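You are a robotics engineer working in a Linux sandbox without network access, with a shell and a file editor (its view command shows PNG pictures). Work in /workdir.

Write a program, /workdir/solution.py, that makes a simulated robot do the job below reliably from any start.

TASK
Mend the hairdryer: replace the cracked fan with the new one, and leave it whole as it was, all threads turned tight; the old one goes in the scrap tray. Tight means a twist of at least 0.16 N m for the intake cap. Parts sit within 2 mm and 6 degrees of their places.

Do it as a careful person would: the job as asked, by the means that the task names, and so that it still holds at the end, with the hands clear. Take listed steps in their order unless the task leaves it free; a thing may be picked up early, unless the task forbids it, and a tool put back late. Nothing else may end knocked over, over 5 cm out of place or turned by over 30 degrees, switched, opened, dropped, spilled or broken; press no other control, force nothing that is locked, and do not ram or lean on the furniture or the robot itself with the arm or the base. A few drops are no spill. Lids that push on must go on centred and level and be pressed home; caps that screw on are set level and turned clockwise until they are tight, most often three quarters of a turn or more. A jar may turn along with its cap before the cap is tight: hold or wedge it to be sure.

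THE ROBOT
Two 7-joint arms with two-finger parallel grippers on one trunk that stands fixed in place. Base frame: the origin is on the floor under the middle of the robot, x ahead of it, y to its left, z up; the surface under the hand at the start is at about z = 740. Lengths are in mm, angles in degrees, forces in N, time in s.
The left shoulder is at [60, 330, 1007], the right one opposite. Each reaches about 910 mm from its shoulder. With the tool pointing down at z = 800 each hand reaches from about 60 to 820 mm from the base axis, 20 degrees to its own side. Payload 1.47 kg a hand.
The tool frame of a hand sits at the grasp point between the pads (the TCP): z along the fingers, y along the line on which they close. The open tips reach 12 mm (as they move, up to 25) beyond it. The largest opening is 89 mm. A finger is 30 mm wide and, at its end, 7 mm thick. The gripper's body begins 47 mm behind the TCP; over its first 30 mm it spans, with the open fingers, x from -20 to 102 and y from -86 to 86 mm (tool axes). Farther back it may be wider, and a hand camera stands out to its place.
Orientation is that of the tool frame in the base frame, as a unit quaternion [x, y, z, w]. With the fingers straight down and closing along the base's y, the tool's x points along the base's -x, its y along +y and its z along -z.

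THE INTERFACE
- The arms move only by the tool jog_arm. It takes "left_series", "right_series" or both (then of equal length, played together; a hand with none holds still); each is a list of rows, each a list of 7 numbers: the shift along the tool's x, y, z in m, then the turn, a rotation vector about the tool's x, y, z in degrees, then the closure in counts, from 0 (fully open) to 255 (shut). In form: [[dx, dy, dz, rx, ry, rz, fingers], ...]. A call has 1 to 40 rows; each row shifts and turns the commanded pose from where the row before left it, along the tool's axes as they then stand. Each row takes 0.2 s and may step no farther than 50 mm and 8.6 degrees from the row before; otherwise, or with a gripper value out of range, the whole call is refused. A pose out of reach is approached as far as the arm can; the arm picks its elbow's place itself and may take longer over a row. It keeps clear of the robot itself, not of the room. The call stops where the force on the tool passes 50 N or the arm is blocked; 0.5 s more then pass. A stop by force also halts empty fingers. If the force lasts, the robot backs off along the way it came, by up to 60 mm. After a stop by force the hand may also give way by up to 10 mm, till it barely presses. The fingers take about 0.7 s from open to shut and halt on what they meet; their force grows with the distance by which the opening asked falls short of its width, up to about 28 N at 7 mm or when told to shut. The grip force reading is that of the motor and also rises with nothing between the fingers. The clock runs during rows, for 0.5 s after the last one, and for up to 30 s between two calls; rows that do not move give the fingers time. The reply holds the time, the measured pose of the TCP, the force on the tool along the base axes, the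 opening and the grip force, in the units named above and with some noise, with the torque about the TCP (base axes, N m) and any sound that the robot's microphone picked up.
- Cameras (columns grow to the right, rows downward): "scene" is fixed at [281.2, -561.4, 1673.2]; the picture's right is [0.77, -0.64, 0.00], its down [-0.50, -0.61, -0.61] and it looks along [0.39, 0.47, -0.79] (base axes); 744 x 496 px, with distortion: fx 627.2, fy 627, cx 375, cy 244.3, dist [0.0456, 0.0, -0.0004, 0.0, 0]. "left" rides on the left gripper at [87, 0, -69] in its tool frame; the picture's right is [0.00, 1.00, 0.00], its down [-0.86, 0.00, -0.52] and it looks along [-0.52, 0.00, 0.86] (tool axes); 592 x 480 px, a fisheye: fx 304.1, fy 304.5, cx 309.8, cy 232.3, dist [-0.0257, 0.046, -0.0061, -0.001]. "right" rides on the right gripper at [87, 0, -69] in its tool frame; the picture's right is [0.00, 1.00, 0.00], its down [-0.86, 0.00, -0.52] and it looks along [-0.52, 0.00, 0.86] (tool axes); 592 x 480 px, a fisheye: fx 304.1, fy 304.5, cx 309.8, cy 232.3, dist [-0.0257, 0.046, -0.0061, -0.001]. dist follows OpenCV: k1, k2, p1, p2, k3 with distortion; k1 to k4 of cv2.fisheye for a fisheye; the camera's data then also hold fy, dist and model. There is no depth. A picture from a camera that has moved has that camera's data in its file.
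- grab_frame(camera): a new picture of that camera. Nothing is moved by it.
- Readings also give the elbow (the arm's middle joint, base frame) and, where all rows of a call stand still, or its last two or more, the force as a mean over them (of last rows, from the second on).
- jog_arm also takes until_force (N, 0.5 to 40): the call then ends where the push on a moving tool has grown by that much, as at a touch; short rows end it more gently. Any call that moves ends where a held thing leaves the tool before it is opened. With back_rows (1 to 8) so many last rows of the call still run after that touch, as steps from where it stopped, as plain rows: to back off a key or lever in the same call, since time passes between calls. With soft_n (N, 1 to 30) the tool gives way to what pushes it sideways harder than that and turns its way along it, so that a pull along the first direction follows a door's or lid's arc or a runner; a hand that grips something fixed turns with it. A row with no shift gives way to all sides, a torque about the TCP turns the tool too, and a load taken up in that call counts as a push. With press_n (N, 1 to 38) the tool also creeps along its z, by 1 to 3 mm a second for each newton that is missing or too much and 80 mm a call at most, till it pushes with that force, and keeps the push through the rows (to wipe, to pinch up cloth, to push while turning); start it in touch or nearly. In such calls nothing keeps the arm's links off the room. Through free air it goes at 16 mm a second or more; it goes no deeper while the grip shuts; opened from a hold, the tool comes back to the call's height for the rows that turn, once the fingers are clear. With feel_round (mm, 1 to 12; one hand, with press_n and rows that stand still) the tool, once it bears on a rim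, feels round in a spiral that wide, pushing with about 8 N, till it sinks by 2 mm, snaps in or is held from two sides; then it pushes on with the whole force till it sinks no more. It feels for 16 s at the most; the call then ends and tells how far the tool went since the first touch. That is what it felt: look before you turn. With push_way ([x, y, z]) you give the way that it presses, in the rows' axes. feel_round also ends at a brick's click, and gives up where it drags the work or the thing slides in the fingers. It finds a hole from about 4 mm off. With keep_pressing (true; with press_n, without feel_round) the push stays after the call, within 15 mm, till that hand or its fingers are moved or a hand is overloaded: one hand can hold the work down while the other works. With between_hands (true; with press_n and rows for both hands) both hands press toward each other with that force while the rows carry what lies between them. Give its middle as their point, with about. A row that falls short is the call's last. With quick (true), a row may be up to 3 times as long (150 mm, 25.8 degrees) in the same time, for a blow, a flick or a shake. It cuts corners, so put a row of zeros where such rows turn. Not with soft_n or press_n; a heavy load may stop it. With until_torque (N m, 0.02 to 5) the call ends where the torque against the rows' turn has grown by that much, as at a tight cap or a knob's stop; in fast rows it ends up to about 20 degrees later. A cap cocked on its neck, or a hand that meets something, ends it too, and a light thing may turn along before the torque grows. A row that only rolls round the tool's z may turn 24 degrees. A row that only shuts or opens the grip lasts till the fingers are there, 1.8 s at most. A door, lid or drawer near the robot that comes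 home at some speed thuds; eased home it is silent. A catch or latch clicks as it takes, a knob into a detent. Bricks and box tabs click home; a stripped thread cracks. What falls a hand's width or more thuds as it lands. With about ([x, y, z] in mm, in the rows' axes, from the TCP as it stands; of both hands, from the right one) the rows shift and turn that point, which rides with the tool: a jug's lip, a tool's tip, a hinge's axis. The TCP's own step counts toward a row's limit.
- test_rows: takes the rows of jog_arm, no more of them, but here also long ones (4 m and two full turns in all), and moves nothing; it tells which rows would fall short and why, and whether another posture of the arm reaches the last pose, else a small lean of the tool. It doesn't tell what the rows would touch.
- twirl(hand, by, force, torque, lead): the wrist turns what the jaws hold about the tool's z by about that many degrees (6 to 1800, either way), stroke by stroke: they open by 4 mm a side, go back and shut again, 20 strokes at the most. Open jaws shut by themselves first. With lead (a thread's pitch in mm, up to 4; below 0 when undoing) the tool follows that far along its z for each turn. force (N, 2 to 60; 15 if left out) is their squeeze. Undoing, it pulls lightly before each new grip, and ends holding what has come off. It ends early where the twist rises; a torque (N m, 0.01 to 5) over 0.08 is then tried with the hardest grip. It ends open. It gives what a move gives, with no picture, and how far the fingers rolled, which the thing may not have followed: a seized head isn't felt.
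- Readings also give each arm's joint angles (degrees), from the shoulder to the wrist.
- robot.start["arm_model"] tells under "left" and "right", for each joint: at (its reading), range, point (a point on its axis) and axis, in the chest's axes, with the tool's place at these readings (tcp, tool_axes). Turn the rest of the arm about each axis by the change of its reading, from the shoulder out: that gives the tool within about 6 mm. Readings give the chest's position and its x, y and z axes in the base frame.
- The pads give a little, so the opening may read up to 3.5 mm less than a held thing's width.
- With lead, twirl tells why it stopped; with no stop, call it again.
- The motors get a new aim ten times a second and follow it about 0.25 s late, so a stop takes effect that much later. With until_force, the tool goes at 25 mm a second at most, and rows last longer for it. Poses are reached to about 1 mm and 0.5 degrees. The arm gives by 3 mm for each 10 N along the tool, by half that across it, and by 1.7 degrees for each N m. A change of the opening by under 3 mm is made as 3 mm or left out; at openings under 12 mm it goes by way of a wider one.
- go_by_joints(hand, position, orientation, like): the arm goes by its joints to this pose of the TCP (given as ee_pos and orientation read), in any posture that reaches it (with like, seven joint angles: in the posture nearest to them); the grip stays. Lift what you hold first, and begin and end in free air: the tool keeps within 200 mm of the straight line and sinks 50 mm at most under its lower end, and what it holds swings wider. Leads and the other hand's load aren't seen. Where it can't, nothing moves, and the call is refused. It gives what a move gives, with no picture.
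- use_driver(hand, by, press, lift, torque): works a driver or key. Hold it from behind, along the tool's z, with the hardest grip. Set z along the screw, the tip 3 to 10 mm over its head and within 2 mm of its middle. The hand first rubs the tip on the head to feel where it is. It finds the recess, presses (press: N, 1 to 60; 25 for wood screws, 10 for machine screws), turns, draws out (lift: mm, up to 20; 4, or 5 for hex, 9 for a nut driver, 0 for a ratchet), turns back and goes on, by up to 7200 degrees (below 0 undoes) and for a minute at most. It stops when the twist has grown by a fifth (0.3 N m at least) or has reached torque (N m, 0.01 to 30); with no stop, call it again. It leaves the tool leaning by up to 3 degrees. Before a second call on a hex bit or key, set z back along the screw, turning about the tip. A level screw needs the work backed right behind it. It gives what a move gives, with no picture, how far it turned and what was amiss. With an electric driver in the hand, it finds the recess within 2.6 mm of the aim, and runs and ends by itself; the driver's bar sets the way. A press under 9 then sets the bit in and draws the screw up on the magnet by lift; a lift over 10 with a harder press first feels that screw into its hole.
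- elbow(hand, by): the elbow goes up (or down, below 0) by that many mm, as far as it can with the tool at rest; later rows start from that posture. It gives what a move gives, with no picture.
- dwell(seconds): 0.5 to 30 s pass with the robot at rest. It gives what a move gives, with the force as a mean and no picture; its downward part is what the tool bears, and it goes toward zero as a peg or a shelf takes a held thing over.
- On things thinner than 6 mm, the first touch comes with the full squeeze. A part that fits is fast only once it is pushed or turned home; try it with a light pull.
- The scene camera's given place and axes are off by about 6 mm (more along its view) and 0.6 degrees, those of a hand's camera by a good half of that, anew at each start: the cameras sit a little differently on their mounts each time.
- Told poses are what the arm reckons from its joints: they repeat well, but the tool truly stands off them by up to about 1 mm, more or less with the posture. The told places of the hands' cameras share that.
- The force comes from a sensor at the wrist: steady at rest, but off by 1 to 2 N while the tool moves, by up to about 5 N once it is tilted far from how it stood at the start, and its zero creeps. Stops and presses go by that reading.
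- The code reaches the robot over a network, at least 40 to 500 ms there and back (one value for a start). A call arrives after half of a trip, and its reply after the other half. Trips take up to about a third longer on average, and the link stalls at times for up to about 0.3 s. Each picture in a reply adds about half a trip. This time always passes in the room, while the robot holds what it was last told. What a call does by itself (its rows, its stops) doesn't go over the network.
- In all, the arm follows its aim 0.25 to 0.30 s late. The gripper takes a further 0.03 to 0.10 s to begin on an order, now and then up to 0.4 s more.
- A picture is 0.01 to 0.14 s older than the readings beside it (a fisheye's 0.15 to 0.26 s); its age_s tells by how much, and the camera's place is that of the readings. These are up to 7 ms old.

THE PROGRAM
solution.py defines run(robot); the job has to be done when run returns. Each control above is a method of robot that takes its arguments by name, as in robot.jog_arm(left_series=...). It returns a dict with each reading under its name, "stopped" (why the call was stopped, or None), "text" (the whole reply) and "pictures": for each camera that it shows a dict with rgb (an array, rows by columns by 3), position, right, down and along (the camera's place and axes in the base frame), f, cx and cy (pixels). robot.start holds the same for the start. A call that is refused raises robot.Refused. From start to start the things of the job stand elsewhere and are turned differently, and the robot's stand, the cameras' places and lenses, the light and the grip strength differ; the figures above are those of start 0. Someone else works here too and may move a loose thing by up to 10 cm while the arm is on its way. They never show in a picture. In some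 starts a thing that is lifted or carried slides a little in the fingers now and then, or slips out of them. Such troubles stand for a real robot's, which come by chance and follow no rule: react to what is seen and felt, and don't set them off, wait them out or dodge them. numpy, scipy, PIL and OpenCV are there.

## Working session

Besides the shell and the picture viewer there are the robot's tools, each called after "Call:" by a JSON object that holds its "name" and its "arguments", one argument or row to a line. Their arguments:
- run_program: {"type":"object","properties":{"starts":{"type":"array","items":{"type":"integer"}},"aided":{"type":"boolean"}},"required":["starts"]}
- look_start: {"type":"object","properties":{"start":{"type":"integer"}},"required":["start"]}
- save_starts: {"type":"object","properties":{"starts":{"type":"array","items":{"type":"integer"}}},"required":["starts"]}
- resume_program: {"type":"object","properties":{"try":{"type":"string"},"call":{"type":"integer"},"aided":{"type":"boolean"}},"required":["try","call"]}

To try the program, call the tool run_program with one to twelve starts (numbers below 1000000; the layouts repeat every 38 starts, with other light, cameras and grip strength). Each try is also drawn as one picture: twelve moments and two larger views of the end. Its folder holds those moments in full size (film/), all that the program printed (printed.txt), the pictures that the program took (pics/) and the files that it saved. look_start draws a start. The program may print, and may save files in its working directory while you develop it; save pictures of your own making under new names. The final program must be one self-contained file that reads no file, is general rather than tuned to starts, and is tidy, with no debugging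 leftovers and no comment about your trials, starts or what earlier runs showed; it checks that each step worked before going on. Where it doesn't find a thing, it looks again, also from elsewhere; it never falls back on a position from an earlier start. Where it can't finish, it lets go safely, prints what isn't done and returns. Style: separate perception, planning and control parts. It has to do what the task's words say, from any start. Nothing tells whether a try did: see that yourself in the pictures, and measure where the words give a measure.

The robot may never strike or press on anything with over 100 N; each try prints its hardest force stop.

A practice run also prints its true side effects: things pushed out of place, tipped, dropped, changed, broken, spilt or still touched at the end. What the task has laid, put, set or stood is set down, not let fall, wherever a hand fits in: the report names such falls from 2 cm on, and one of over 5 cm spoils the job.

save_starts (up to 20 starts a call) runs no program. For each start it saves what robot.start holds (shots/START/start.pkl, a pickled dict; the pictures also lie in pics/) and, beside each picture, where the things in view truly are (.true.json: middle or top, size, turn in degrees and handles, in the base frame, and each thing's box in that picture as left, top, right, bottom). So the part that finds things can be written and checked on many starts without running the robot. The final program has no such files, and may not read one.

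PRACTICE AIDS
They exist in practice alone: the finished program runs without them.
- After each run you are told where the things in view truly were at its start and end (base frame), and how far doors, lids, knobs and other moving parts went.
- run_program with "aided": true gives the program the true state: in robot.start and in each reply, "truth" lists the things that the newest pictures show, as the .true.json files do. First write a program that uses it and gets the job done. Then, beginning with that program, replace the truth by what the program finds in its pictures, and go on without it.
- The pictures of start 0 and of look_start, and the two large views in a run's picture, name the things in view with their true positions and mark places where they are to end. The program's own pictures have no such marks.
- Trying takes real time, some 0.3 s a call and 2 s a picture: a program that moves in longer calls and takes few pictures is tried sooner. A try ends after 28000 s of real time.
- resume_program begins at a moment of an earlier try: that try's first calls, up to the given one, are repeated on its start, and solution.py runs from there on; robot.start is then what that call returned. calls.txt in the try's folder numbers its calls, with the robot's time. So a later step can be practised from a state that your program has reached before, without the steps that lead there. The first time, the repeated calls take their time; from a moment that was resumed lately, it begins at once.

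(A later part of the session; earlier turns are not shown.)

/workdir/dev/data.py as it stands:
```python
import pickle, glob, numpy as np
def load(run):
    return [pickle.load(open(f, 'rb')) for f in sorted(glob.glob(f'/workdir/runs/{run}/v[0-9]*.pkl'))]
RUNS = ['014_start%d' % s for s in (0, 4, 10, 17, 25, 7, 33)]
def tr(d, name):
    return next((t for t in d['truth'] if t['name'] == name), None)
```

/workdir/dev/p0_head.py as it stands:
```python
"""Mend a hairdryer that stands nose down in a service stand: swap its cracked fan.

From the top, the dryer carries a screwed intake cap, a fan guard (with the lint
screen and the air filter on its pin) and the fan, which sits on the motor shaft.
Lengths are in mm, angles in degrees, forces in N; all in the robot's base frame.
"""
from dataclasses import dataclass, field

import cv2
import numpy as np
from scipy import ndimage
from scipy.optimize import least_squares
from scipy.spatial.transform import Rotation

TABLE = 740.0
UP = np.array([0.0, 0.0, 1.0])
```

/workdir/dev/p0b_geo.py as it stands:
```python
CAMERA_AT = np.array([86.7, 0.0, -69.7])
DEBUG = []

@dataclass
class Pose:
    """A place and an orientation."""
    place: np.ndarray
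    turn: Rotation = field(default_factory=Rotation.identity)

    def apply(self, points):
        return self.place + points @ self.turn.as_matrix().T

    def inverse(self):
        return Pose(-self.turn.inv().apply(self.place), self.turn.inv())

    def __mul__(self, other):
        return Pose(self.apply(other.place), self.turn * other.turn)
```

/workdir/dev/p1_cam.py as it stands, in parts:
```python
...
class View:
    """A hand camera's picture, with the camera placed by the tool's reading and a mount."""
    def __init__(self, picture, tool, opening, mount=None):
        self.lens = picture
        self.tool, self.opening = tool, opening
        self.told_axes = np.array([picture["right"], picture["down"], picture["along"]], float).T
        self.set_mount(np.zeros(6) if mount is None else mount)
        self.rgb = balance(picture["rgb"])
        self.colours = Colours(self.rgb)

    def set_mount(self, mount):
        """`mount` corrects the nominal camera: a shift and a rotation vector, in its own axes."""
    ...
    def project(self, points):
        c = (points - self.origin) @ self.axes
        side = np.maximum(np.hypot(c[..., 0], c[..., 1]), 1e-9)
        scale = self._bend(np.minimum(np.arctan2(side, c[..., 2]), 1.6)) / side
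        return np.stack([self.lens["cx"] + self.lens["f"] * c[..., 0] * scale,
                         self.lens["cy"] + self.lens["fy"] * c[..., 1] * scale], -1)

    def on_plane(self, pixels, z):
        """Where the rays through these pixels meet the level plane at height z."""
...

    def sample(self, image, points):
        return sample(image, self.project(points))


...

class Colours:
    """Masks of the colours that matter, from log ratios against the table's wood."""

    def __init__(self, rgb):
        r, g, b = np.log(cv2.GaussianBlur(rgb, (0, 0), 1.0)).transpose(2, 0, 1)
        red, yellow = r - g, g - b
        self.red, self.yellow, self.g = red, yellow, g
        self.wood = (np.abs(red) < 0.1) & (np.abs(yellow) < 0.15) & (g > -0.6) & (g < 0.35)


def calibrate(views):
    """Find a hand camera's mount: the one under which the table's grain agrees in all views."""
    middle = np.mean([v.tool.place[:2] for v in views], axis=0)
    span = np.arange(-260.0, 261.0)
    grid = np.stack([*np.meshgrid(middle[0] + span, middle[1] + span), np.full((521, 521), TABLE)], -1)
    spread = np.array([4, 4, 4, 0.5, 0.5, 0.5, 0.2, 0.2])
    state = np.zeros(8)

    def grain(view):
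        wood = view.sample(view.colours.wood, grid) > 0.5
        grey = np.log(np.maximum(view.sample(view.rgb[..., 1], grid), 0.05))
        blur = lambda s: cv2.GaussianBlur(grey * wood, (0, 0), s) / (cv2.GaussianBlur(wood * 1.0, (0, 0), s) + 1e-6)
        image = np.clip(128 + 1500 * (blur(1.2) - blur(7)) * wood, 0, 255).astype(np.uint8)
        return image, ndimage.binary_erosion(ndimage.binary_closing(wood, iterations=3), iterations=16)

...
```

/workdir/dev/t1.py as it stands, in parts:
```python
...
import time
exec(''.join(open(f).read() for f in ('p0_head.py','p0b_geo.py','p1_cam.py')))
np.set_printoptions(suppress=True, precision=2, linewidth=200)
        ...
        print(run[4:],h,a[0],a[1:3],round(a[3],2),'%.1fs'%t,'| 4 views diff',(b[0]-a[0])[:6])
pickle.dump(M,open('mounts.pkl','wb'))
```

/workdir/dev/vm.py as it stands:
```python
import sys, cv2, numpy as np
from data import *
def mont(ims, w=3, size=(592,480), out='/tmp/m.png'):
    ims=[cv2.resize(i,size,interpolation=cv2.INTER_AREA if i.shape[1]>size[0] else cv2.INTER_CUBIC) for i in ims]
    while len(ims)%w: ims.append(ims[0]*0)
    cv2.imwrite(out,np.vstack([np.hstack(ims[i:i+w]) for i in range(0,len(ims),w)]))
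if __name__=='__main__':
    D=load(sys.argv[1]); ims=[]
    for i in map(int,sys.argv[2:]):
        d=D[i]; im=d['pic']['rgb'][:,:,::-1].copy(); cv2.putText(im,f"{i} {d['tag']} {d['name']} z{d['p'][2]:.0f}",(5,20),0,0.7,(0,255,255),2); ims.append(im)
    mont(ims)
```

View /tmp/m.png

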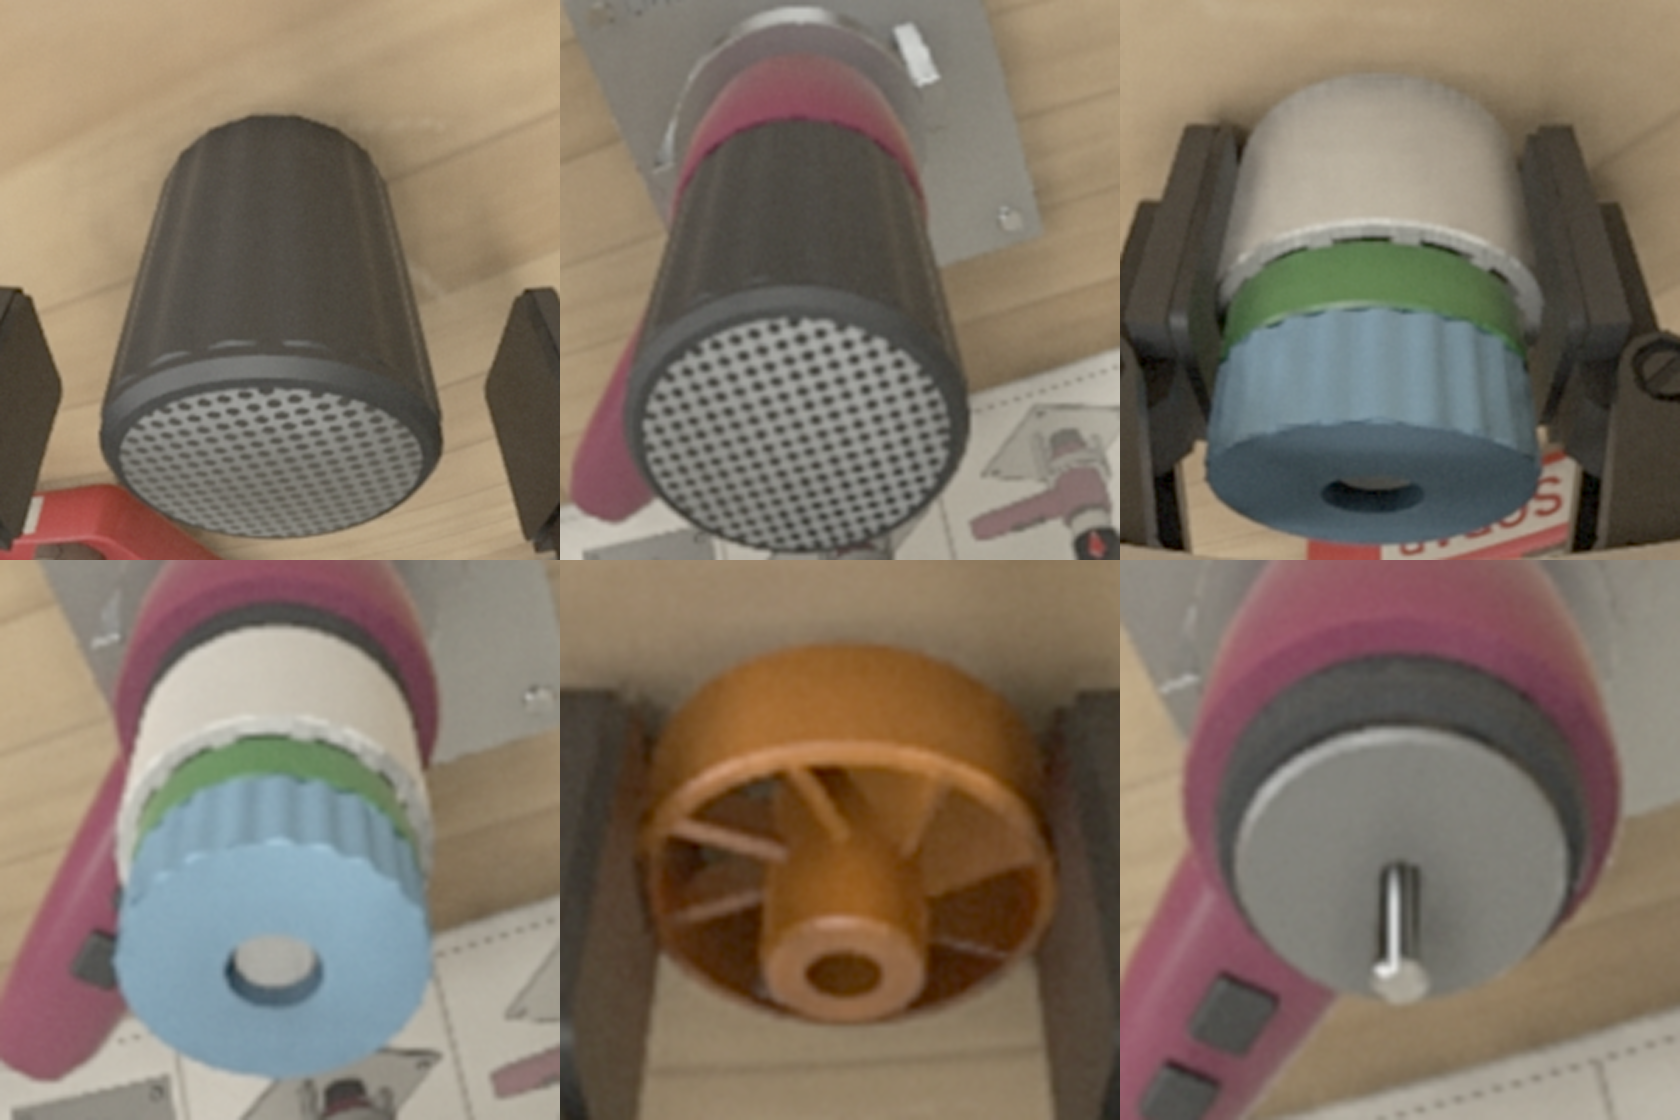

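```bash
cd /workdir/dev; cat > p2_fit.py <<'EOF'

@dataclass(frozen=True)
class Shape:
    """A turned part, with heights from its foot."""
    solids: tuple   # (inner radius, outer radius, bottom, top)
    rings: tuple    # circular edges that show in a picture: (radius, height)


CAP = Shape(((0, 28.3, 0, 68.5), (0, 25, 68.5, 72)), ((28.3, 0), (28.3, 68.5), (24.5, 72)))
GUARD = Shape(((0, 23.5, 0, 29), (0, 20.5, 29, 56)), ((23.5, 0), (20.5, 31), (20.5, 41), (20.5, 56), (6, 56)))
FAN = Shape(((17.3, 19, 0, 14), (0, 6, 0, 22)), ((19, 0), (19, 14), (17.3, 14), (6, 22), (2.8, 22)))
MOTOR = Shape(((0, 21.3, -6, 0), (0, 2.5, 0, 21)), ((21.3, 0),))


def edge_field(rgb):
    """Edge strength and direction (as a doubled angle), each edge scaled to a peak of about 1."""
    smooth = cv2.GaussianBlur(rgb, (0, 0), 0.7)
    dx, dy = (cv2.Scharr(smooth, cv2.CV_32F, *order) / 32 for order in ((1, 0), (0, 1)))
    xx, yy, xy = (dx * dx).sum(2), (dy * dy).sum(2), (dx * dy).sum(2)
    floor = (0.012 + 0.035 * cv2.blur(smooth.mean(2), (5, 5))) ** 2
    scale = cv2.dilate(xx + yy, np.ones((5, 5))) + floor
    return np.dstack([xx - yy, 2 * xy]) / scale[..., None]


def behind_gripper(view, points):
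    """Which of these points the hand's own fingers hide from its camera."""
    to_tool = view.tool.inverse()
    eye = to_tool.apply(view.origin)
    rays = to_tool.apply(points) - eye
    hidden = np.zeros(points.shape[:-1], bool)
    for x in (15.0, 0.0, -15.0):
        along = (x - eye[0]) / np.minimum(rays[..., 0], -1e-3)
        y, z = (eye[k] + along * rays[..., k] for k in (1, 2))
        outside = np.abs(y) - view.opening / 2
        hidden |= (along < 1) & (z < 25) & (outside > -0.5) & (outside < 14 + 1.2 * np.maximum(-z - 5, 0))
    return hidden


def outline(view, shape, pose):
    """Points on the edges of a shape that a view can see, in the shape's frame, and their tangents."""
    eye = pose.inverse().apply(view.origin)
    points, tangents = [], []
    for radius, height in shape.rings:
        angle = np.linspace(0, 2 * np.pi, int(20 + 2 * radius), endpoint=False)
        points.append(np.c_[radius * np.cos(angle), radius * np.sin(angle), 0 * angle + height])
        tangents.append(np.c_[-np.sin(angle), np.cos(angle), 0 * angle])
    for _, radius, bottom, top in shape.solids:
        if np.hypot(*eye[:2]) > 1.3 * radius:
            heights = np.arange(bottom + 2, top - 1, 3.0)
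            for side in (-1, 1):
                angle = np.arctan2(eye[1], eye[0]) + side * np.arccos(radius / np.hypot(*eye[:2])) + 0 * heights
                points.append(np.c_[radius * np.cos(angle), radius * np.sin(angle), heights])
                tangents.append(np.tile(UP, (len(heights), 1)))
    points, tangents = np.vstack(points), np.vstack(tangents)
    rays = (eye - points) / np.linalg.norm(eye - points, axis=1, keepdims=True)
    path = points[:, None] + rays[:, None] * np.arange(1.0, 80.0)[:, None]
    across, height = np.hypot(path[..., 0], path[..., 1]), path[..., 2]
    hidden = behind_gripper(view, pose.apply(points)) | ~view.shows(pose.apply(points))
    for inner, outer, bottom, top in shape.solids:
        hidden |= ((across > inner - 0.01) & (across < outer - 0.3) & (height > bottom) & (height < top - 0.3)).any(1)
    return points[~hidden], tangents[~hidden]


def fit(view, shape, pose, spread):
    """Move a shape till its outline lies on a picture's edges; returns its pose and the match, up to 1.

    `spread` is how far off `pose` may be: shifts along and turns about its own x, y, z and x, y.
    """
    random = np.random.default_rng(0)
    spread = np.array(spread, float)
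    middle = UP * np.mean([height for _, height in shape.rings])
    mean, cover = np.zeros(5), np.diag(spread ** 2)

    def moved(states):
        turn = Rotation.from_rotvec(np.c_[states[:, 3:], np.zeros(len(states))], degrees=True)
        return states[:, :3] + middle - turn.apply(middle), turn

    for _ in range(14):
        shifts, turns = moved(mean[None])
        found = pose * Pose(shifts[0], turns[0])
        points, tangents = outline(view, shape, found)
        if len(points) < 25:
            return pose, 0.0
        here = view.project(found.apply(points))
        step = view.project(found.apply(points + 0.1 * tangents)) - here
        doubled = 2 * np.arctan2(step[:, 1], step[:, 0]) + np.pi
        states = random.multivariate_normal(mean, cover, 300, method="eigh")
        states[0] = mean
        shifts, turns = moved(states)
        pixels = view.project(pose.apply(shifts[:, None] + points @ turns.as_matrix().transpose(0, 2, 1)))
        scatter = np.sqrt(np.mean((pixels - here) ** 2))
        edges = view.edges if scatter < 2 else cv2.GaussianBlur(view.edges, (0, 0), scatter / 4)
        values = sample(edges, pixels)
        match = (values[..., 0] * np.cos(doubled) + values[..., 1] * np.sin(doubled)).mean(1)
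        best = states[np.argsort(-match)[:24]]
        mean, cover = best[:12].mean(0), 1.2 * np.cov(best.T) + 0.15 * cover
    return found, float(match[0])
EOF
python - <<'EOF'
s=open('p1_cam.py').read()
s=s.replace('''        self.colours = Colours(self.rgb)
''','''        self.colours = Colours(self.rgb)
        self.edges = edge_field(self.rgb)
''')
s=s.replace('''    def sample(self, image, points):''','''    def shows(self, points):
        """Which points fall inside the picture, above the gripper's body."""
        x, y = np.moveaxis(self.project(points), -1, 0)
        return (x > 3) & (x < 588) & (y > 3) & (y < 432) & (np.hypot(x - self.lens["cx"], y - self.lens["cy"]) < 325)

    def sample(self, image, points):''')
open('p1_cam.py','w').write(s)
EOF
cat > lib.py <<'EOF'
from data import *
from vm import mont
import time, os
exec(''.join(open(f).read() for f in ('p0_head.py','p0b_geo.py','p1_cam.py','p2_fit.py')))
np.set_printoptions(suppress=True, precision=2, linewidth=200)
MOUNTS=pickle.load(open('mounts.pkl','rb'))
def view(d, run): return View(d['pic'], Pose(d['p'], Rotation.from_quat(d['q'])), d['opening'], MOUNTS[run,d['hand']])
SH={'intake cap':CAP,'fan guard':GUARD,'new fan':FAN,'cracked fan':FAN}
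def draw(v, shape, pose, size=400, txt=''):
    pts,_=outline(v,shape,pose); px=v.project(pose.apply(pts))
    c=(px.min(0)+px.max(0))/2; w=(px.max(0)-px.min(0)).max()*0.62; k=size/2/w
    A=np.array([[k,0,size/2-k*c[0]],[0,k,size/2-k*c[1]]])
    im=cv2.warpAffine((255*(v.lens['rgb'][:,:,::-1]/255)**0.7).astype(np.uint8),A,(size,size),flags=cv2.INTER_CUBIC)
    for p in px@A[:,:2].T+A[:,2]: cv2.circle(im,(int(p[0]*16),int(p[1]*16)),20,(0,255,0),-1,cv2.LINE_AA,4)
    cv2.putText(im,txt,(3,15),0,0.5,(0,255,255),1)
    return im
EOF
cat > t2.py <<'EOF'
from lib import *
import sys
rng=np.random.default_rng(1)
res={}; ims=[]
for run in RUNS:
    D=load(run)
    for i,d in enumerate(D):
        if d['name'] is None or d['tag'] not in ('look','put'): continue
        t=tr(d,d['name'])
        if t is None: continue
        v=view(d,run); P=np.r_[t['centre'][:2],t['foot_top_z'][0]]
        t0=time.time(); pose,m=fit(v,SH[d['name']],Pose(P+np.r_[rng.normal(0,3,2),0]),[5,5,0,0,0]); t0=time.time()-t0
        e=v.tool.turn.inv().apply(pose.place-P); h=d['p'][2]-P[2]
        res.setdefault((d['name'],'dryer' if P[2]>800 else 'table', 'far' if h>150 else 'mid' if h>60 else 'near'),[]).append([*e[:2],m,t0])
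        if run==RUNS[0] and i in (11,20,28,38,47,56,57,35): ims.append(draw(v,SH[d['name']],pose,400,f'{i} {m:.2f}'))
for k,a in sorted(res.items()):
    a=np.array(a); print(k,len(a),'med',np.median(a,0),'sd',a[:,:2].std(0),'max',np.abs(a[:,:2]).max(0),'minmatch %.2f'%a[:,2].min())
mont(ims,4,(400,400))
EOF
python t2.py
```

```text
('cracked fan', 'dryer', 'mid') 7 med [0.13 0.14 0.34 0.17] sd [0.54 0.41] max [0.94 0.59] minmatch 0.31
('cracked fan', 'dryer', 'near') 14 med [0.25 0.19 0.32 0.16] sd [0.59 0.33] max [1.17 0.78] minmatch 0.31
('cracked fan', 'table', 'far') 5 med [ 0.05 -0.24  0.36  0.16] sd [0.75 0.56] max [1.22 0.92] minmatch 0.34
('cracked fan', 'table', 'mid') 12 med [-0.41  0.18  0.49  0.16] sd [0.58 0.37] max [1.41 0.85] minmatch 0.38
('cracked fan', 'table', 'near') 10 med [-0.49  0.66  0.39  0.16] sd [0.73 0.63] max [1.72 1.44] minmatch 0.32
('fan guard', 'dryer', 'mid') 21 med [0.12 0.2  0.49 0.17] sd [0.68 0.43] max [1.17 0.89] minmatch 0.45
('fan guard', 'dryer', 'near') 7 med [-0.26  0.16  0.45  0.17] sd [0.56 0.27] max [1.04 0.65] minmatch 0.41
('fan guard', 'table', 'far') 7 med [-0.22 -0.26  0.49  0.16] sd [0.63 0.67] max [1.01 1.38] minmatch 0.46
('fan guard', 'table', 'mid') 14 med [-0.06  0.16  0.5   0.17] sd [0.39 0.48] max [0.81 0.85] minmatch 0.43
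('fan guard', 'table', 'near') 7 med [-0.38  0.17  0.43  0.16] sd [0.37 0.46] max [1.03 1.  ] minmatch 0.32
('intake cap', 'dryer', 'mid') 21 med [-0.71  0.24  0.43  0.18] sd [0.59 0.48] max [1.84 1.  ] minmatch 0.35
('intake cap', 'table', 'far') 7 med [-0.04  0.5   0.6   0.16] sd [0.77 0.61] max [1.64 0.88] minmatch 0.57
('intake cap', 'table', 'mid') 14 med [-0.58  0.28  0.52  0.17] sd [0.72 0.48] max [2.24 0.97] minmatch 0.48
('intake cap', 'table', 'near') 7 med [-0.3   0.66  0.45  0.16] sd [0.71 0.56] max [2.13 0.87] minmatch 0.40
('new fan', 'dryer', 'mid') 7 med [-0.01  0.14  0.42  0.16] sd [0.73 0.3 ] max [1.47 0.48] minmatch 0.38
('new fan', 'table', 'far') 7 med [ 0.15 -0.12  0.41  0.16] sd [0.91 0.41] max [1.77 0.91] minmatch 0.35
('new fan', 'table', 'near') 14 med [-0.15  0.2   0.43  0.17] sd [0.67 0.4 ] max [1.44 1.19] minmatch 0.36
```

View /tmp/m.png

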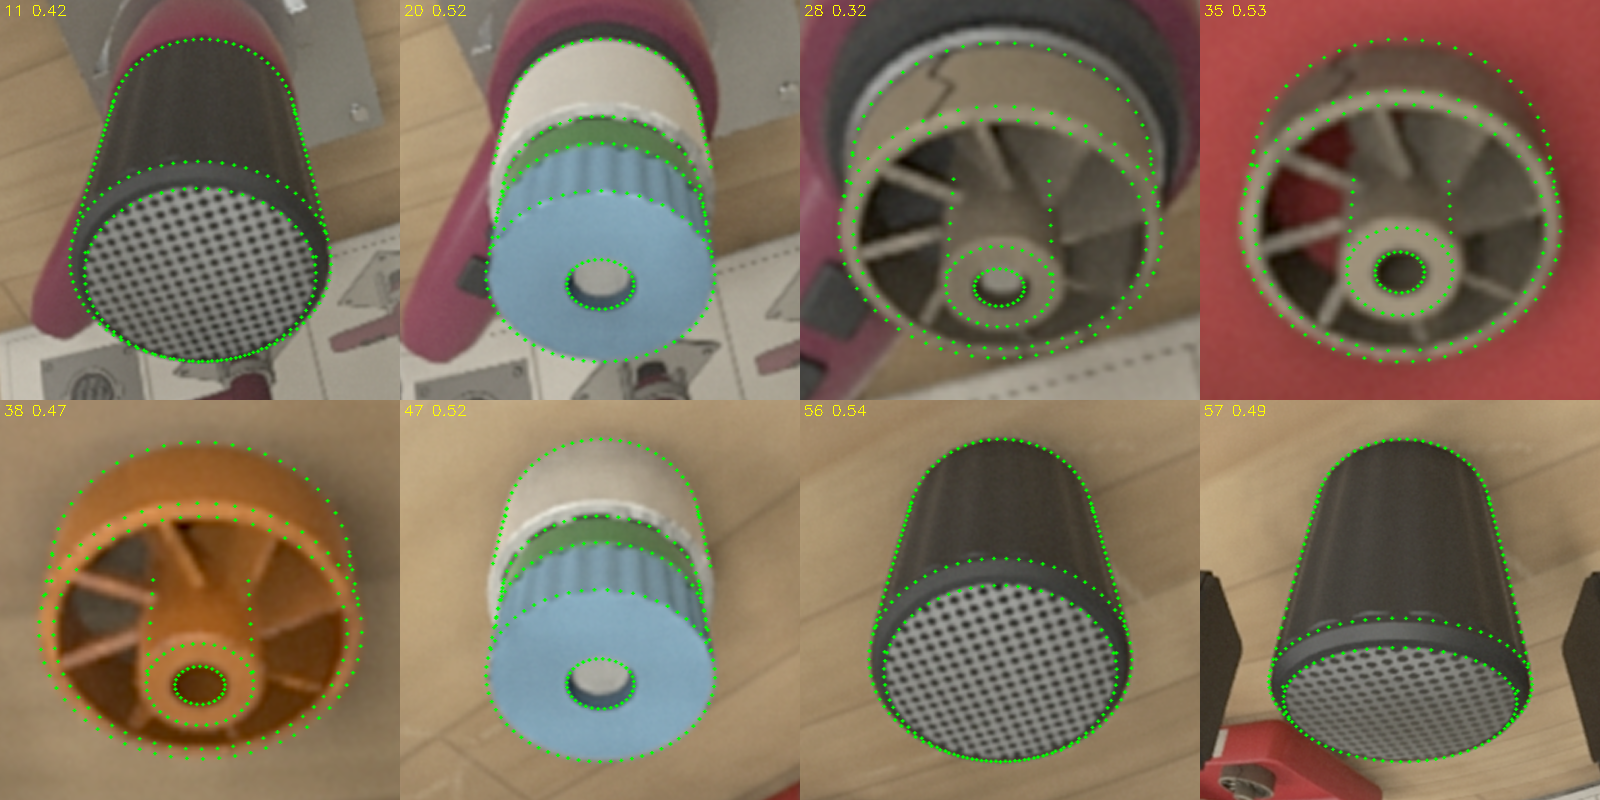

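```bash
cd /workdir/dev; cat > t3.py <<'EOF'
from lib import *
import sys
from dataclasses import replace
items={'cap':[], 'guard':[], 'fan':[], 'motor':[]}
for run in RUNS:
    D=load(run); c=np.array(tr(D[10],'intake cap')['centre'][:2])
    for i,d in enumerate(D):
        if d['tag'] in('bare','motor'): items['motor'].append((view(d,run),Pose(np.r_[c,878])))
        if d['name'] is None or d['tag'] not in ('look','put','gripped'): continue
        t=tr(d,d['name'])
        if t is None: continue
        P=np.r_[t['centre'][:2],t['foot_top_z'][0]]
        if d['p'][2]-P[2]>150 or (d['name']=='cracked fan' and d['tag']!='look'): continue
        items[{'intake cap':'cap','fan guard':'guard'}.get(d['name'],'fan')].append((view(d,run),Pose(P)))
ims=[]
for k,shape,zr in (('cap',CAP,(-6,78)),('guard',GUARD,(-6,62)),('fan',FAN,(-6,28)),('motor',MOTOR,(-16,26))):
    rs=np.arange(1,32,0.25); zs=np.arange(*zr,0.5); acc=np.zeros((len(zs),len(rs))); n=acc*0
    for v,p in items[k]:
        p,m=fit(v,shape,p,[1,1,0,0,0])
        a=np.linspace(0,2*np.pi,48,endpoint=False)
        pts=np.stack(np.broadcast_arrays(rs[None,:,None]*np.cos(a),rs[None,:,None]*np.sin(a),zs[:,None,None]),-1)
        tg=np.c_[-np.sin(a),np.cos(a),0*a]
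        px=v.project(p.apply(pts)); st=v.project(p.apply(pts+.1*tg))-px
        db=2*np.arctan2(st[...,1],st[...,0])+np.pi; val=sample(v.edges,px)
        acc+=(val[...,0]*np.cos(db)+val[...,1]*np.sin(db)).mean(-1); n+=1
    acc/=n
    pk=np.argwhere((acc==ndimage.maximum_filter(acc,5))&(acc>0.11))
    print(k,[(rs[j],zs[i],round(acc[i,j],2)) for i,j in pk if rs[j]>2].__repr__().replace('np.float64','').replace('(','').replace(')','').replace(',',''))
    print('   ', '; '.join(f'r{rs[j]} z{zs[i]} {acc[i,j]:.2f}' for i,j in pk if rs[j]>2))
    ims.append(cv2.applyColorMap(np.clip(acc[::-1]*450,0,255).astype(np.uint8),cv2.COLORMAP_INFERNO))
mont(ims,4,(372,600))
EOF
python t3.py | grep '^ '
```

```text
    r28.75 z1.0 0.24; r28.75 z23.5 0.11; r28.75 z26.5 0.11; r28.75 z28.0 0.11; r28.75 z39.0 0.11; r28.75 z44.5 0.11; r28.75 z47.5 0.11; r28.75 z51.0 0.12; r28.75 z53.5 0.12; r28.75 z55.5 0.12; r28.75 z57.0 0.12; r28.75 z60.5 0.13; r26.0 z64.5 0.14; r28.0 z69.0 0.44; r26.25 z71.0 0.35; r3.25 z71.5 0.15; r24.75 z72.0 0.32; r22.75 z74.5 0.17; r21.0 z76.0 0.12
    r25.25 z-6.0 0.12; r23.5 z0.0 0.32; r8.0 z18.5 0.12; r19.25 z27.0 0.13; r23.75 z30.0 0.20; r20.75 z30.5 0.22; r23.5 z33.0 0.17; r22.5 z34.0 0.16; r20.25 z41.5 0.27; r8.5 z49.0 0.12; r3.0 z51.5 0.17; r5.0 z53.0 0.35; r2.75 z56.0 0.17; r6.25 z56.0 0.55; r20.0 z56.0 0.49
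    r16.5 z-6.0 0.12; r20.5 z-1.0 0.20; r18.75 z0.0 0.23; r22.5 z7.0 0.21; r18.5 z12.5 0.40; r17.25 z14.0 0.58; r5.75 z19.5 0.29; r7.0 z21.5 0.61; r3.25 z22.0 0.65; r5.25 z24.0 0.29
    r29.25 z-14.5 0.36; r25.0 z-13.5 0.38; r26.5 z-9.5 0.31; r23.5 z-5.0 0.27; r20.75 z-1.5 0.50; r2.75 z-0.5 0.21; r3.25 z19.0 0.20
```

View /tmp/m.png

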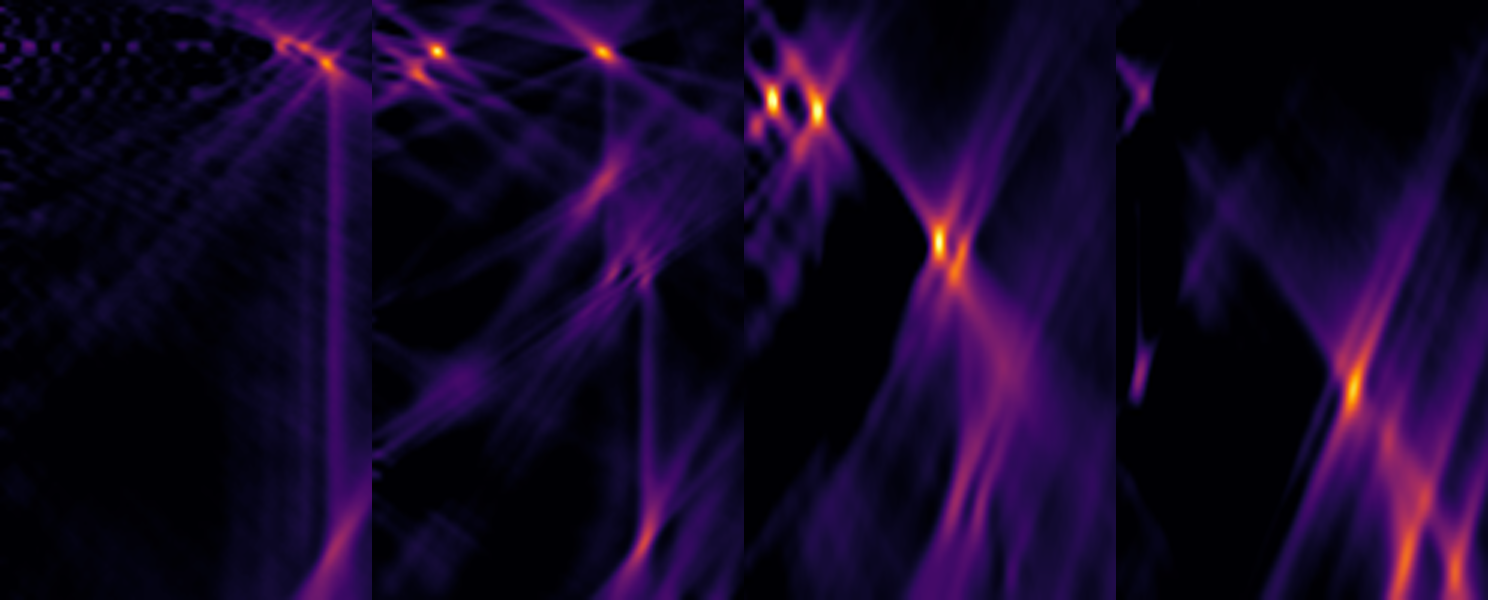

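```bash
cd /workdir/dev; python - <<'EOF'
import re
s=open('p2_fit.py').read()
a=s.index('CAP = Shape'); b=s.index('\n\ndef edge_field')
s=s[:a]+'''CAP = Shape(((0, 28.6, 0, 66), (0, 25, 66, 72)), ((28.6, 0), (28, 69), (26.2, 71), (24.7, 72)))
GUARD = Shape(((0, 23.5, 0, 30), (0, 20.2, 30, 56)), ((23.5, 0), (20.5, 31), (20.3, 41), (20.1, 56), (6.2, 56)))
FAN = Shape(((17.3, 18.8, 0, 13.6), (0, 7, 0, 21.7)), ((18.8, 0), (18.8, 13.3), (17.3, 14), (7, 21.7), (3.2, 22)))
MOTOR = Shape(((0, 21, -6, 0), (0, 2.7, 0, 20)), ((21, 0),))
'''+s[b:]
open('p2_fit.py','w').write(s)
EOF
cat > t4.py <<'EOF'
from lib import *
rng=np.random.default_rng(1)
for run in RUNS:
    D=load(run); c=np.array(tr(D[10],'intake cap')['centre'][:2]); out=[]
    for i,d in enumerate(D):
        if d['tag'] in('bare','motor'): sh,P,nm=MOTOR,np.r_[c,877],'M'
        elif d['tag'] in ('look','put') and d['name'] and tr(d,d['name']) and tr(d,d['name'])['foot_top_z'][0]>800:
            sh,P,nm=SH[d['name']],np.r_[c,tr(d,d['name'])['foot_top_z'][0]],d['name'].split()[-1][0]+d['name'][0]
        else: continue
        v=view(d,run); pose,m=fit(v,sh,Pose(P+np.r_[rng.normal(0,1,2),0]),[2,2,0,0,0])
        e=v.tool.turn.inv().apply(pose.place-P)
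        out.append(f"{nm}{d['p'][2]:.0f} {e[0]:+.1f},{e[1]:+.1f}")
    print(run[4:],' | '.join(out))
res={}
for run in RUNS:
    D=load(run)
    for i,d in enumerate(D):
        if d['name'] is None or d['tag'] not in ('gripped','lifted','carried','lowered','above','up','fitted'): continue
        t=tr(d,d['name'])
        if t is None or t['tilt']>0: continue
        v=view(d,run); P=np.r_[t['centre'][:2],t['foot_top_z'][0]]
        R=v.tool.turn*Rotation.from_quat([0,1,0,0])
        pose,m=fit(v,SH[d['name']],Pose(P+R.apply(rng.normal(0,[2,.3,2])),R),[3,.7,3,1,3])
        e=R.inv().apply(pose.place-P); ax=R.inv().apply(pose.turn.apply(UP))
        res.setdefault(d['name'],[]).append([*e,*np.degrees(ax[:2]),m])
for k,a in res.items():
    a=np.array(a); print(k,len(a),'med',np.median(a,0),'sd',a.std(0),'max',np.abs(a-np.median(a,0)).max(0))
EOF
python t4.py
```

```text
start0 ci1002 -0.7,+0.5 | ci971 -1.1,+0.3 | gf980 -0.5,+0.5 | gf962 -0.7,+0.5 | gf900 -1.1,+0.6 | fc950 -0.3,+0.3 | fc936 -0.4,+0.4 | fc905 -0.8,+0.5 | M950 -1.5,+0.6 | M935 -1.5,+0.4 | fn953 -0.1,+0.4 | gf956 -0.6,+0.3 | ci975 -1.0,+1.0
start4 ci1001 -0.4,+0.2 | ci972 -0.6,+0.2 | gf981 -0.0,-0.0 | gf963 +0.0,+0.0 | gf900 -0.1,+0.1 | fc949 -0.2,+0.3 | fc936 +0.0,+0.3 | fc904 +0.1,+0.0 | M949 -1.3,+0.3 | M935 -0.9,+0.3 | fn954 -0.5,+0.3 | gf956 -1.2,-0.5 | ci974 -0.9,+0.6
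start10 ci1001 -1.5,+0.5 | ci971 -1.3,+0.6 | gf980 -0.9,+0.2 | gf962 -0.8,+0.2 | gf900 -0.5,+0.1 | fc950 -0.6,+0.0 | fc936 -0.7,+0.2 | fc905 -1.0,+0.3 | M950 -2.0,+0.7 | M933 -1.8,+0.6 | fn954 -1.1,+0.0 | gf956 -0.7,+0.3 | ci975 -1.7,-0.5
start17 ci1001 -0.3,-0.6 | ci971 -0.4,-0.7 | gf980 +0.2,-0.5 | gf962 +0.0,-0.4 | gf900 +0.3,-0.1 | fc951 +0.4,-0.6 | fc937 +0.3,-0.5 | fc906 +0.3,-0.4 | M950 -0.8,-0.1 | M933 -1.0,-0.5 | fn953 +0.9,-0.2 | gf956 +0.1,+0.4 | ci975 -0.3,-0.2
start25 ci1001 -0.9,+0.6 | ci970 -0.7,+0.5 | gf980 +0.0,+0.5 | gf962 +0.3,+0.4 | gf900 -0.2,+0.7 | fc950 +0.3,+0.8 | fc937 +0.5,+1.0 | fc905 +0.6,+0.6 | M950 -0.9,+0.5 | M934 -0.5,+0.6 | fn954 +0.1,+0.2 | gf956 -0.7,+0.7 | ci975 -0.5,-0.1
start7 ci999 +0.1,-0.1 | ci969 -0.1,+0.2 | gf980 +0.7,+0.2 | gf962 +0.8,+0.5 | gf900 -0.0,+0.4 | fc949 +0.4,+0.0 | fc935 +0.0,-0.0 | fc906 +0.0,+0.3 | M950 +0.0,+0.1 | M934 -0.6,+0.1 | fn954 +0.4,-0.3 | gf956 +0.6,+0.9 | ci975 -0.3,+1.0
start33 ci1001 +0.3,-0.3 | ci971 -0.0,-0.2 | gf980 +1.1,-0.3 | gf962 +1.0,-0.0 | gf900 +0.6,-0.1 | fc949 +0.9,-0.5 | fc936 +0.7,-0.4 | fc905 +0.7,-0.4 | M950 -0.1,-0.2 | M934 +0.2,-0.1 | fn954 +0.8,-0.4 | gf956 +0.7,+0.4 | ci975 +0.2,+0.7
intake cap 58 med [ 0.81  0.22  0.21 -0.12 -0.02  0.51] sd [0.79 0.49 0.49 0.39 0.26 0.04] max [1.97 1.06 1.31 1.14 0.56 0.15]
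fan guard 58 med [0.67 0.45 0.03 0.1  0.15 0.49] sd [0.62 0.5  0.44 0.31 0.43 0.03] max [1.56 1.49 1.36 1.15 0.78 0.09]
cracked fan 48 med [ 0.53  0.25 -0.26 -0.93  0.08  0.45] sd [0.67 0.48 0.62 0.63 0.48 0.03] max [1.79 1.07 1.32 1.82 1.06 0.06]
new fan 35 med [ 0.47  0.28 -0.08 -1.02 -0.01  0.51] sd [0.64 0.46 0.5  0.42 0.28 0.03] max [1.44 0.93 0.97 0.95 0.81 0.06]
```

```bash
cd /workdir/dev; cat > t5.py <<'EOF'
from lib import *
rng=np.random.default_rng(1)
I=[];G=[]
for run in RUNS:
    D=load(run); c=np.array(tr(D[10],'intake cap')['centre'][:2])
    for i,d in enumerate(D):
        if d['name'] not in ('new fan','cracked fan'): continue
        t=tr(d,d['name'])
        if t is None or t['tilt']>0: continue
        P=np.r_[t['centre'][:2],t['foot_top_z'][0]]
        if d['name']=='new fan' and d['tag'] in ('lifted','carried','above','fitted'): I.append((view(d,run),P))
        if d['tag'] in ('look','put') and P[2]>800 and d['p'][2]>920: G.append((view(d,run),P))
def ev(sh):
    a=[];b=[]
    for v,P in I:
        R=v.tool.turn*Rotation.from_quat([0,1,0,0]); pose,m=fit(v,sh,Pose(P,R),[1.5,.7,1.5,1,2])
        e=R.inv().apply(pose.place-P); ax=R.inv().apply(pose.turn.apply(UP)); a.append([*e,*np.degrees(ax[:2]),m])
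    for v,P in G:
        R=v.tool.turn*Rotation.from_quat([0,1,0,0]); pose,m=fit(v,sh,Pose(P,R),[1.5,1.5,0,0,0]); b.append([*R.inv().apply(pose.place-P)[:2],m])
    print(sh.rings,'\n   hand',np.mean(a,0),np.std(a,0)[:5],'dryer',np.mean(b,0))
S=((17.3, 18.8, 0, 13.6), (0, 7, 0, 21.7))
for rings in [((18.8, 0), (18.8, 13.3), (17.3, 14), (7, 21.7), (3.2, 22)),
 ((18.8, 0), (17.3, 14), (7, 21.7), (3.2, 22)),
 ((19, 0), (19, 13.7), (17.3, 14), (7, 21.8), (3.2, 22)),
 ((18.8, 0.5), (18.8, 13.7), (17.3, 14), (7, 21.7), (3.2, 22)),
 ((18.8, 0), (18.8, 14), (17.3, 14), (7, 22), (3.2, 22.3)),
 ((18.8, -0.5), (18.8, 13.5), (17.3, 14), (7, 21.7), (3.2, 22)),]:
    ev(Shape(S,rings))
EOF
python t5.py
```

```text
((18.8, 0), (18.8, 13.3), (17.3, 14), (7, 21.7), (3.2, 22)) 
   hand [ 0.5   0.23  0.1  -1.13 -0.04  0.5 ] [0.69 0.42 0.5  0.35 0.27] dryer [-0.09  0.08  0.48]
((18.8, 0), (17.3, 14), (7, 21.7), (3.2, 22)) 
   hand [ 0.54  0.18  0.28 -1.58  0.13  0.49] [0.72 0.48 0.6  0.45 0.5 ] dryer [-0.03  0.1   0.53]
((19, 0), (19, 13.7), (17.3, 14), (7, 21.8), (3.2, 22)) 
   hand [ 0.97  0.24 -0.49 -1.   -0.03  0.46] [0.68 0.43 0.5  0.44 0.38] dryer [-0.1   0.09  0.48]
((18.8, 0.5), (18.8, 13.7), (17.3, 14), (7, 21.7), (3.2, 22)) 
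   hand [-0.09  0.22  0.33 -0.67  0.02  0.47] [0.72 0.38 0.51 0.38 0.37] dryer [-0.11  0.09  0.47]
((18.8, 0), (18.8, 14), (17.3, 14), (7, 22), (3.2, 22.3)) 
   hand [ 0.41  0.22 -0.25 -0.99  0.01  0.45] [0.91 0.44 0.53 1.06 0.45] dryer [-0.27  0.08  0.47]
((18.8, -0.5), (18.8, 13.5), (17.3, 14), (7, 21.7), (3.2, 22)) 
   hand [ 0.76  0.23 -0.12 -1.34 -0.03  0.48] [0.69 0.41 0.52 0.39 0.28] dryer [-0.1   0.08  0.48]
```

```bash
cd /workdir/dev; sed -i 's/((18.8, 0), (18.8, 13.3), (17.3, 14), (7, 21.7), (3.2, 22))/((18.8, 0.4), (18.8, 13.6), (17.3, 14), (7, 21.7), (3.2, 22))/' p2_fit.py
cat > t6.py <<'EOF'
from lib import *
rng=np.random.default_rng(0)
C={}
def disc(c,r,z,n=60):
    a=rng.uniform(0,6.28,n); q=r*np.sqrt(rng.uniform(0,1,n)); return np.c_[c[0]+q*np.cos(a),c[1]+q*np.sin(a),np.full(n,z)]
def add(k,v,pts):
    ok=v.shows(pts)&~behind_gripper(v,pts)
    if ok.mean()<1: return
    C.setdefault(k,[]).append(v.sample(np.dstack([v.colours.red,v.colours.yellow,v.colours.g]),pts))
for run in RUNS:
    D=load(run); c=np.array(tr(D[10],'intake cap')['centre'][:2])
    for i,d in enumerate(D):
        v=view(d,run)
        if d['tag']=='survey':
            t=tr(d,'new fan')
            if t: add('orange',v,disc(t['centre'],13,751))
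            t=tr(d,'scrap')
            if t: add('red',v,disc(t['top'],45,755))
            if np.linalg.norm(v.origin[:2]-c)>150: add('magenta',v,disc(c,15,825))
            add('wood',v,disc(c+[-140,-150],40,740))
        if d['tag'] in('look','put'):
            t=tr(d,'air filter')
            if t: add('blue',v,disc(t['centre'],15,t['foot_top_z'][1]-2))
            t=tr(d,'cracked fan')
            if t and t['foot_top_z'][0]<742: add('old',v,disc(t['centre'],14,751))
            t=tr(d,'intake cap')
            if t and t['foot_top_z'][0]<742 and np.linalg.norm(v.origin[:2]-t['centre'][:2])>80: add('black',v,disc(t['centre'],12,745))
im=np.full((700,1400,3),255,np.uint8)
col=dict(orange=(0,140,255),red=(0,0,220),magenta=(160,0,160),wood=(60,160,60),blue=(255,120,0),old=(0,200,200),black=(0,0,0))
for k,a in C.items():
    a=np.vstack(a); print(k,len(a),*[np.percentile(a[:,j],[2,10,50,90,98]) for j in range(3)])
    for r,y,g in a[rng.permutation(len(a))[:1500]]:
        cv2.circle(im,(int(200+r*250),int(350-y*250)),1,col[k],-1); cv2.circle(im,(int(1200+g*220),int(350-y*250)),1,col[k],-1)
for x in np.arange(-.5,2,.5): cv2.line(im,(int(200+x*250),0),(int(200+x*250),700),(200,200,200))
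for x in np.arange(-2,1,.5): cv2.line(im,(int(1200+x*220),0),(int(1200+x*220),700),(200,200,200))
for x in np.arange(-1,1.5,.5): cv2.line(im,(0,int(350-x*250)),(1400,int(350-x*250)),(200,200,200))
cv2.imwrite('/tmp/m.png',im)
EOF
python t6.py
```

```text
orange 3060 [-0.16  0.3   0.45  0.57  0.67] [-0.24  0.16  0.52  0.83  0.98] [-1.63 -1.31 -0.87 -0.38 -0.2 ]
magenta 2280 [-0.11  0.08  0.62  0.67  0.7 ] [-0.58 -0.56 -0.49 -0.26 -0.16] [-1.52 -1.35 -1.19 -1.06 -1.  ]
wood 3000 [-0.04 -0.03  0.    0.03  0.05] [-0.08 -0.05  0.01  0.04  0.06] [-0.17 -0.09  0.04  0.18  0.28]
red 1440 [0.72 0.84 0.94 1.02 1.06] [-0.31 -0.3  -0.28 -0.25 -0.23] [-1.3  -1.22 -1.   -0.82 -0.66]
black 5640 [-0.43 -0.19 -0.1  -0.03  0.  ] [-0.43 -0.3  -0.18 -0.07 -0.03] [-1.72 -1.56 -1.25 -0.61 -0.17]
blue 3840 [-0.52 -0.51 -0.47 -0.28 -0.18] [-0.5  -0.49 -0.47 -0.36 -0.27] [-1.48 -1.01  0.05  0.22  0.3 ]
old 1200 [-0.13 -0.11 -0.08 -0.04 -0.  ] [-0.17 -0.15 -0.11 -0.05  0.01] [-1.74 -1.35 -0.82 -0.34 -0.07]
```

View /tmp/m.png

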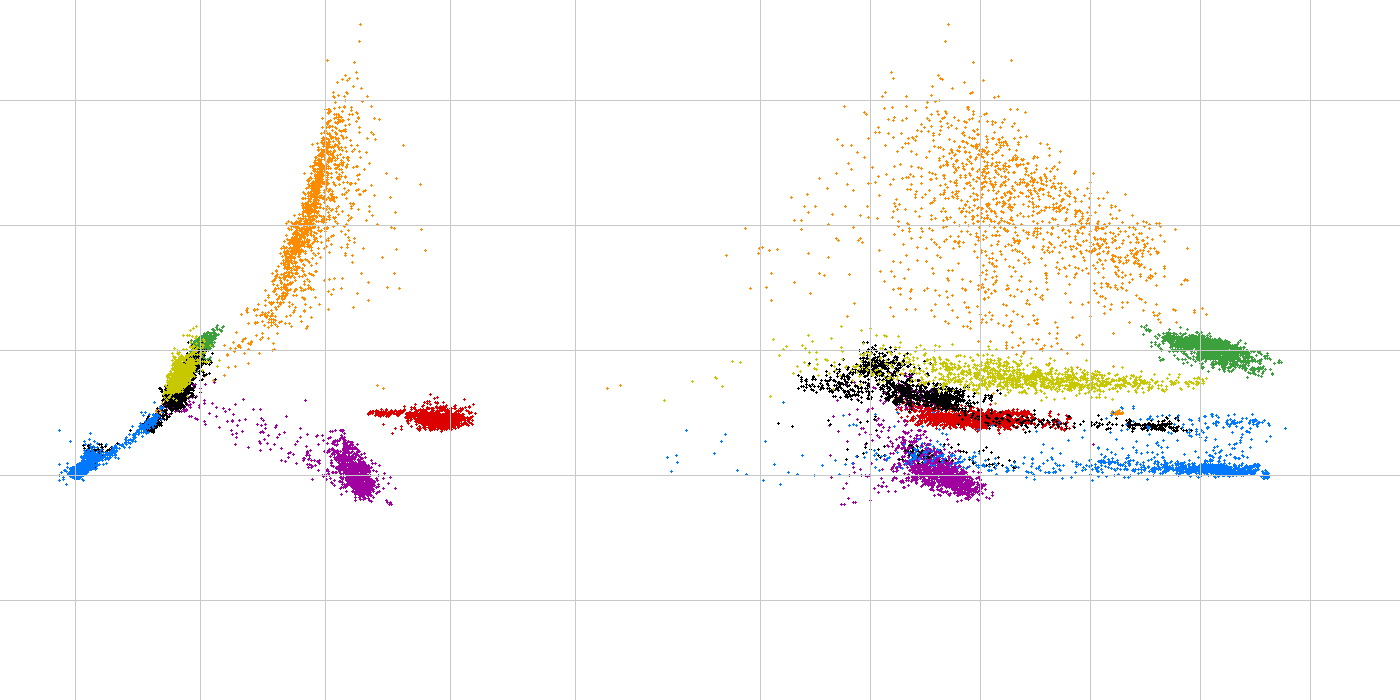

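```bash
cd /workdir/dev; python - <<'EOF'
s=open('p1_cam.py').read()
a=s.index('class Colours'); b=s.index('def calibrate')
s=s[:a]+'''def colour_masks(rgb):
    """Masks of the colours that matter, from log ratios against the table's wood."""
    r, g, b = np.log(cv2.GaussianBlur(rgb, (0, 0), 1.0)).transpose(2, 0, 1)
    red, yellow = r - g, g - b
    return {"wood": (np.abs(red) < 0.12) & (np.abs(yellow) < 0.17) & (g > -0.55) & (g < 0.45),
            "orange": (red > 0.22) & (yellow > 0.1),
            "red": (red > 0.5) & (yellow > -0.37) & (yellow < 0),
            "magenta": (red > 0.3) & (yellow < -0.37),
            "blue": (red < -0.32) & (yellow < -0.33),
            "dark": (np.abs(red) < 0.27) & (yellow < 0.1) & (g < -0.55)}


'''+s[b:]
s=s.replace('self.colours = Colours(self.rgb)','self.masks = colour_masks(self.rgb)').replace('view.colours.wood','view.masks["wood"]')
open('p1_cam.py','w').write(s)
EOF
cat > t7.py <<'EOF'
from lib import *
import sys
ims=[]
for run,idx in ((RUNS[0],(0,2,6)),(RUNS[2],(1,3,7)),(RUNS[4],(1,5,8))):
    D=load(run)
    for i in idx:
        v=view(D[i],run); im=D[i]['pic']['rgb'][:,:,::-1].copy()
        for k,c in dict(wood=(0,160,0),orange=(0,200,255),red=(0,0,255),magenta=(255,0,255),blue=(255,100,0),dark=(90,90,0)).items(): im[v.masks[k]]=im[v.masks[k]]*.35+np.array(c)*.65
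        px=np.stack(np.meshgrid(np.arange(592),np.arange(480)),-1); P=v.on_plane(px,740)
        h=behind_gripper(v,P)|~v.shows(P); im[h]=im[h]//2+100
        ims.append(im)
mont(ims,3,(520,420))
EOF
python t7.py
```

```text
(no output)
```

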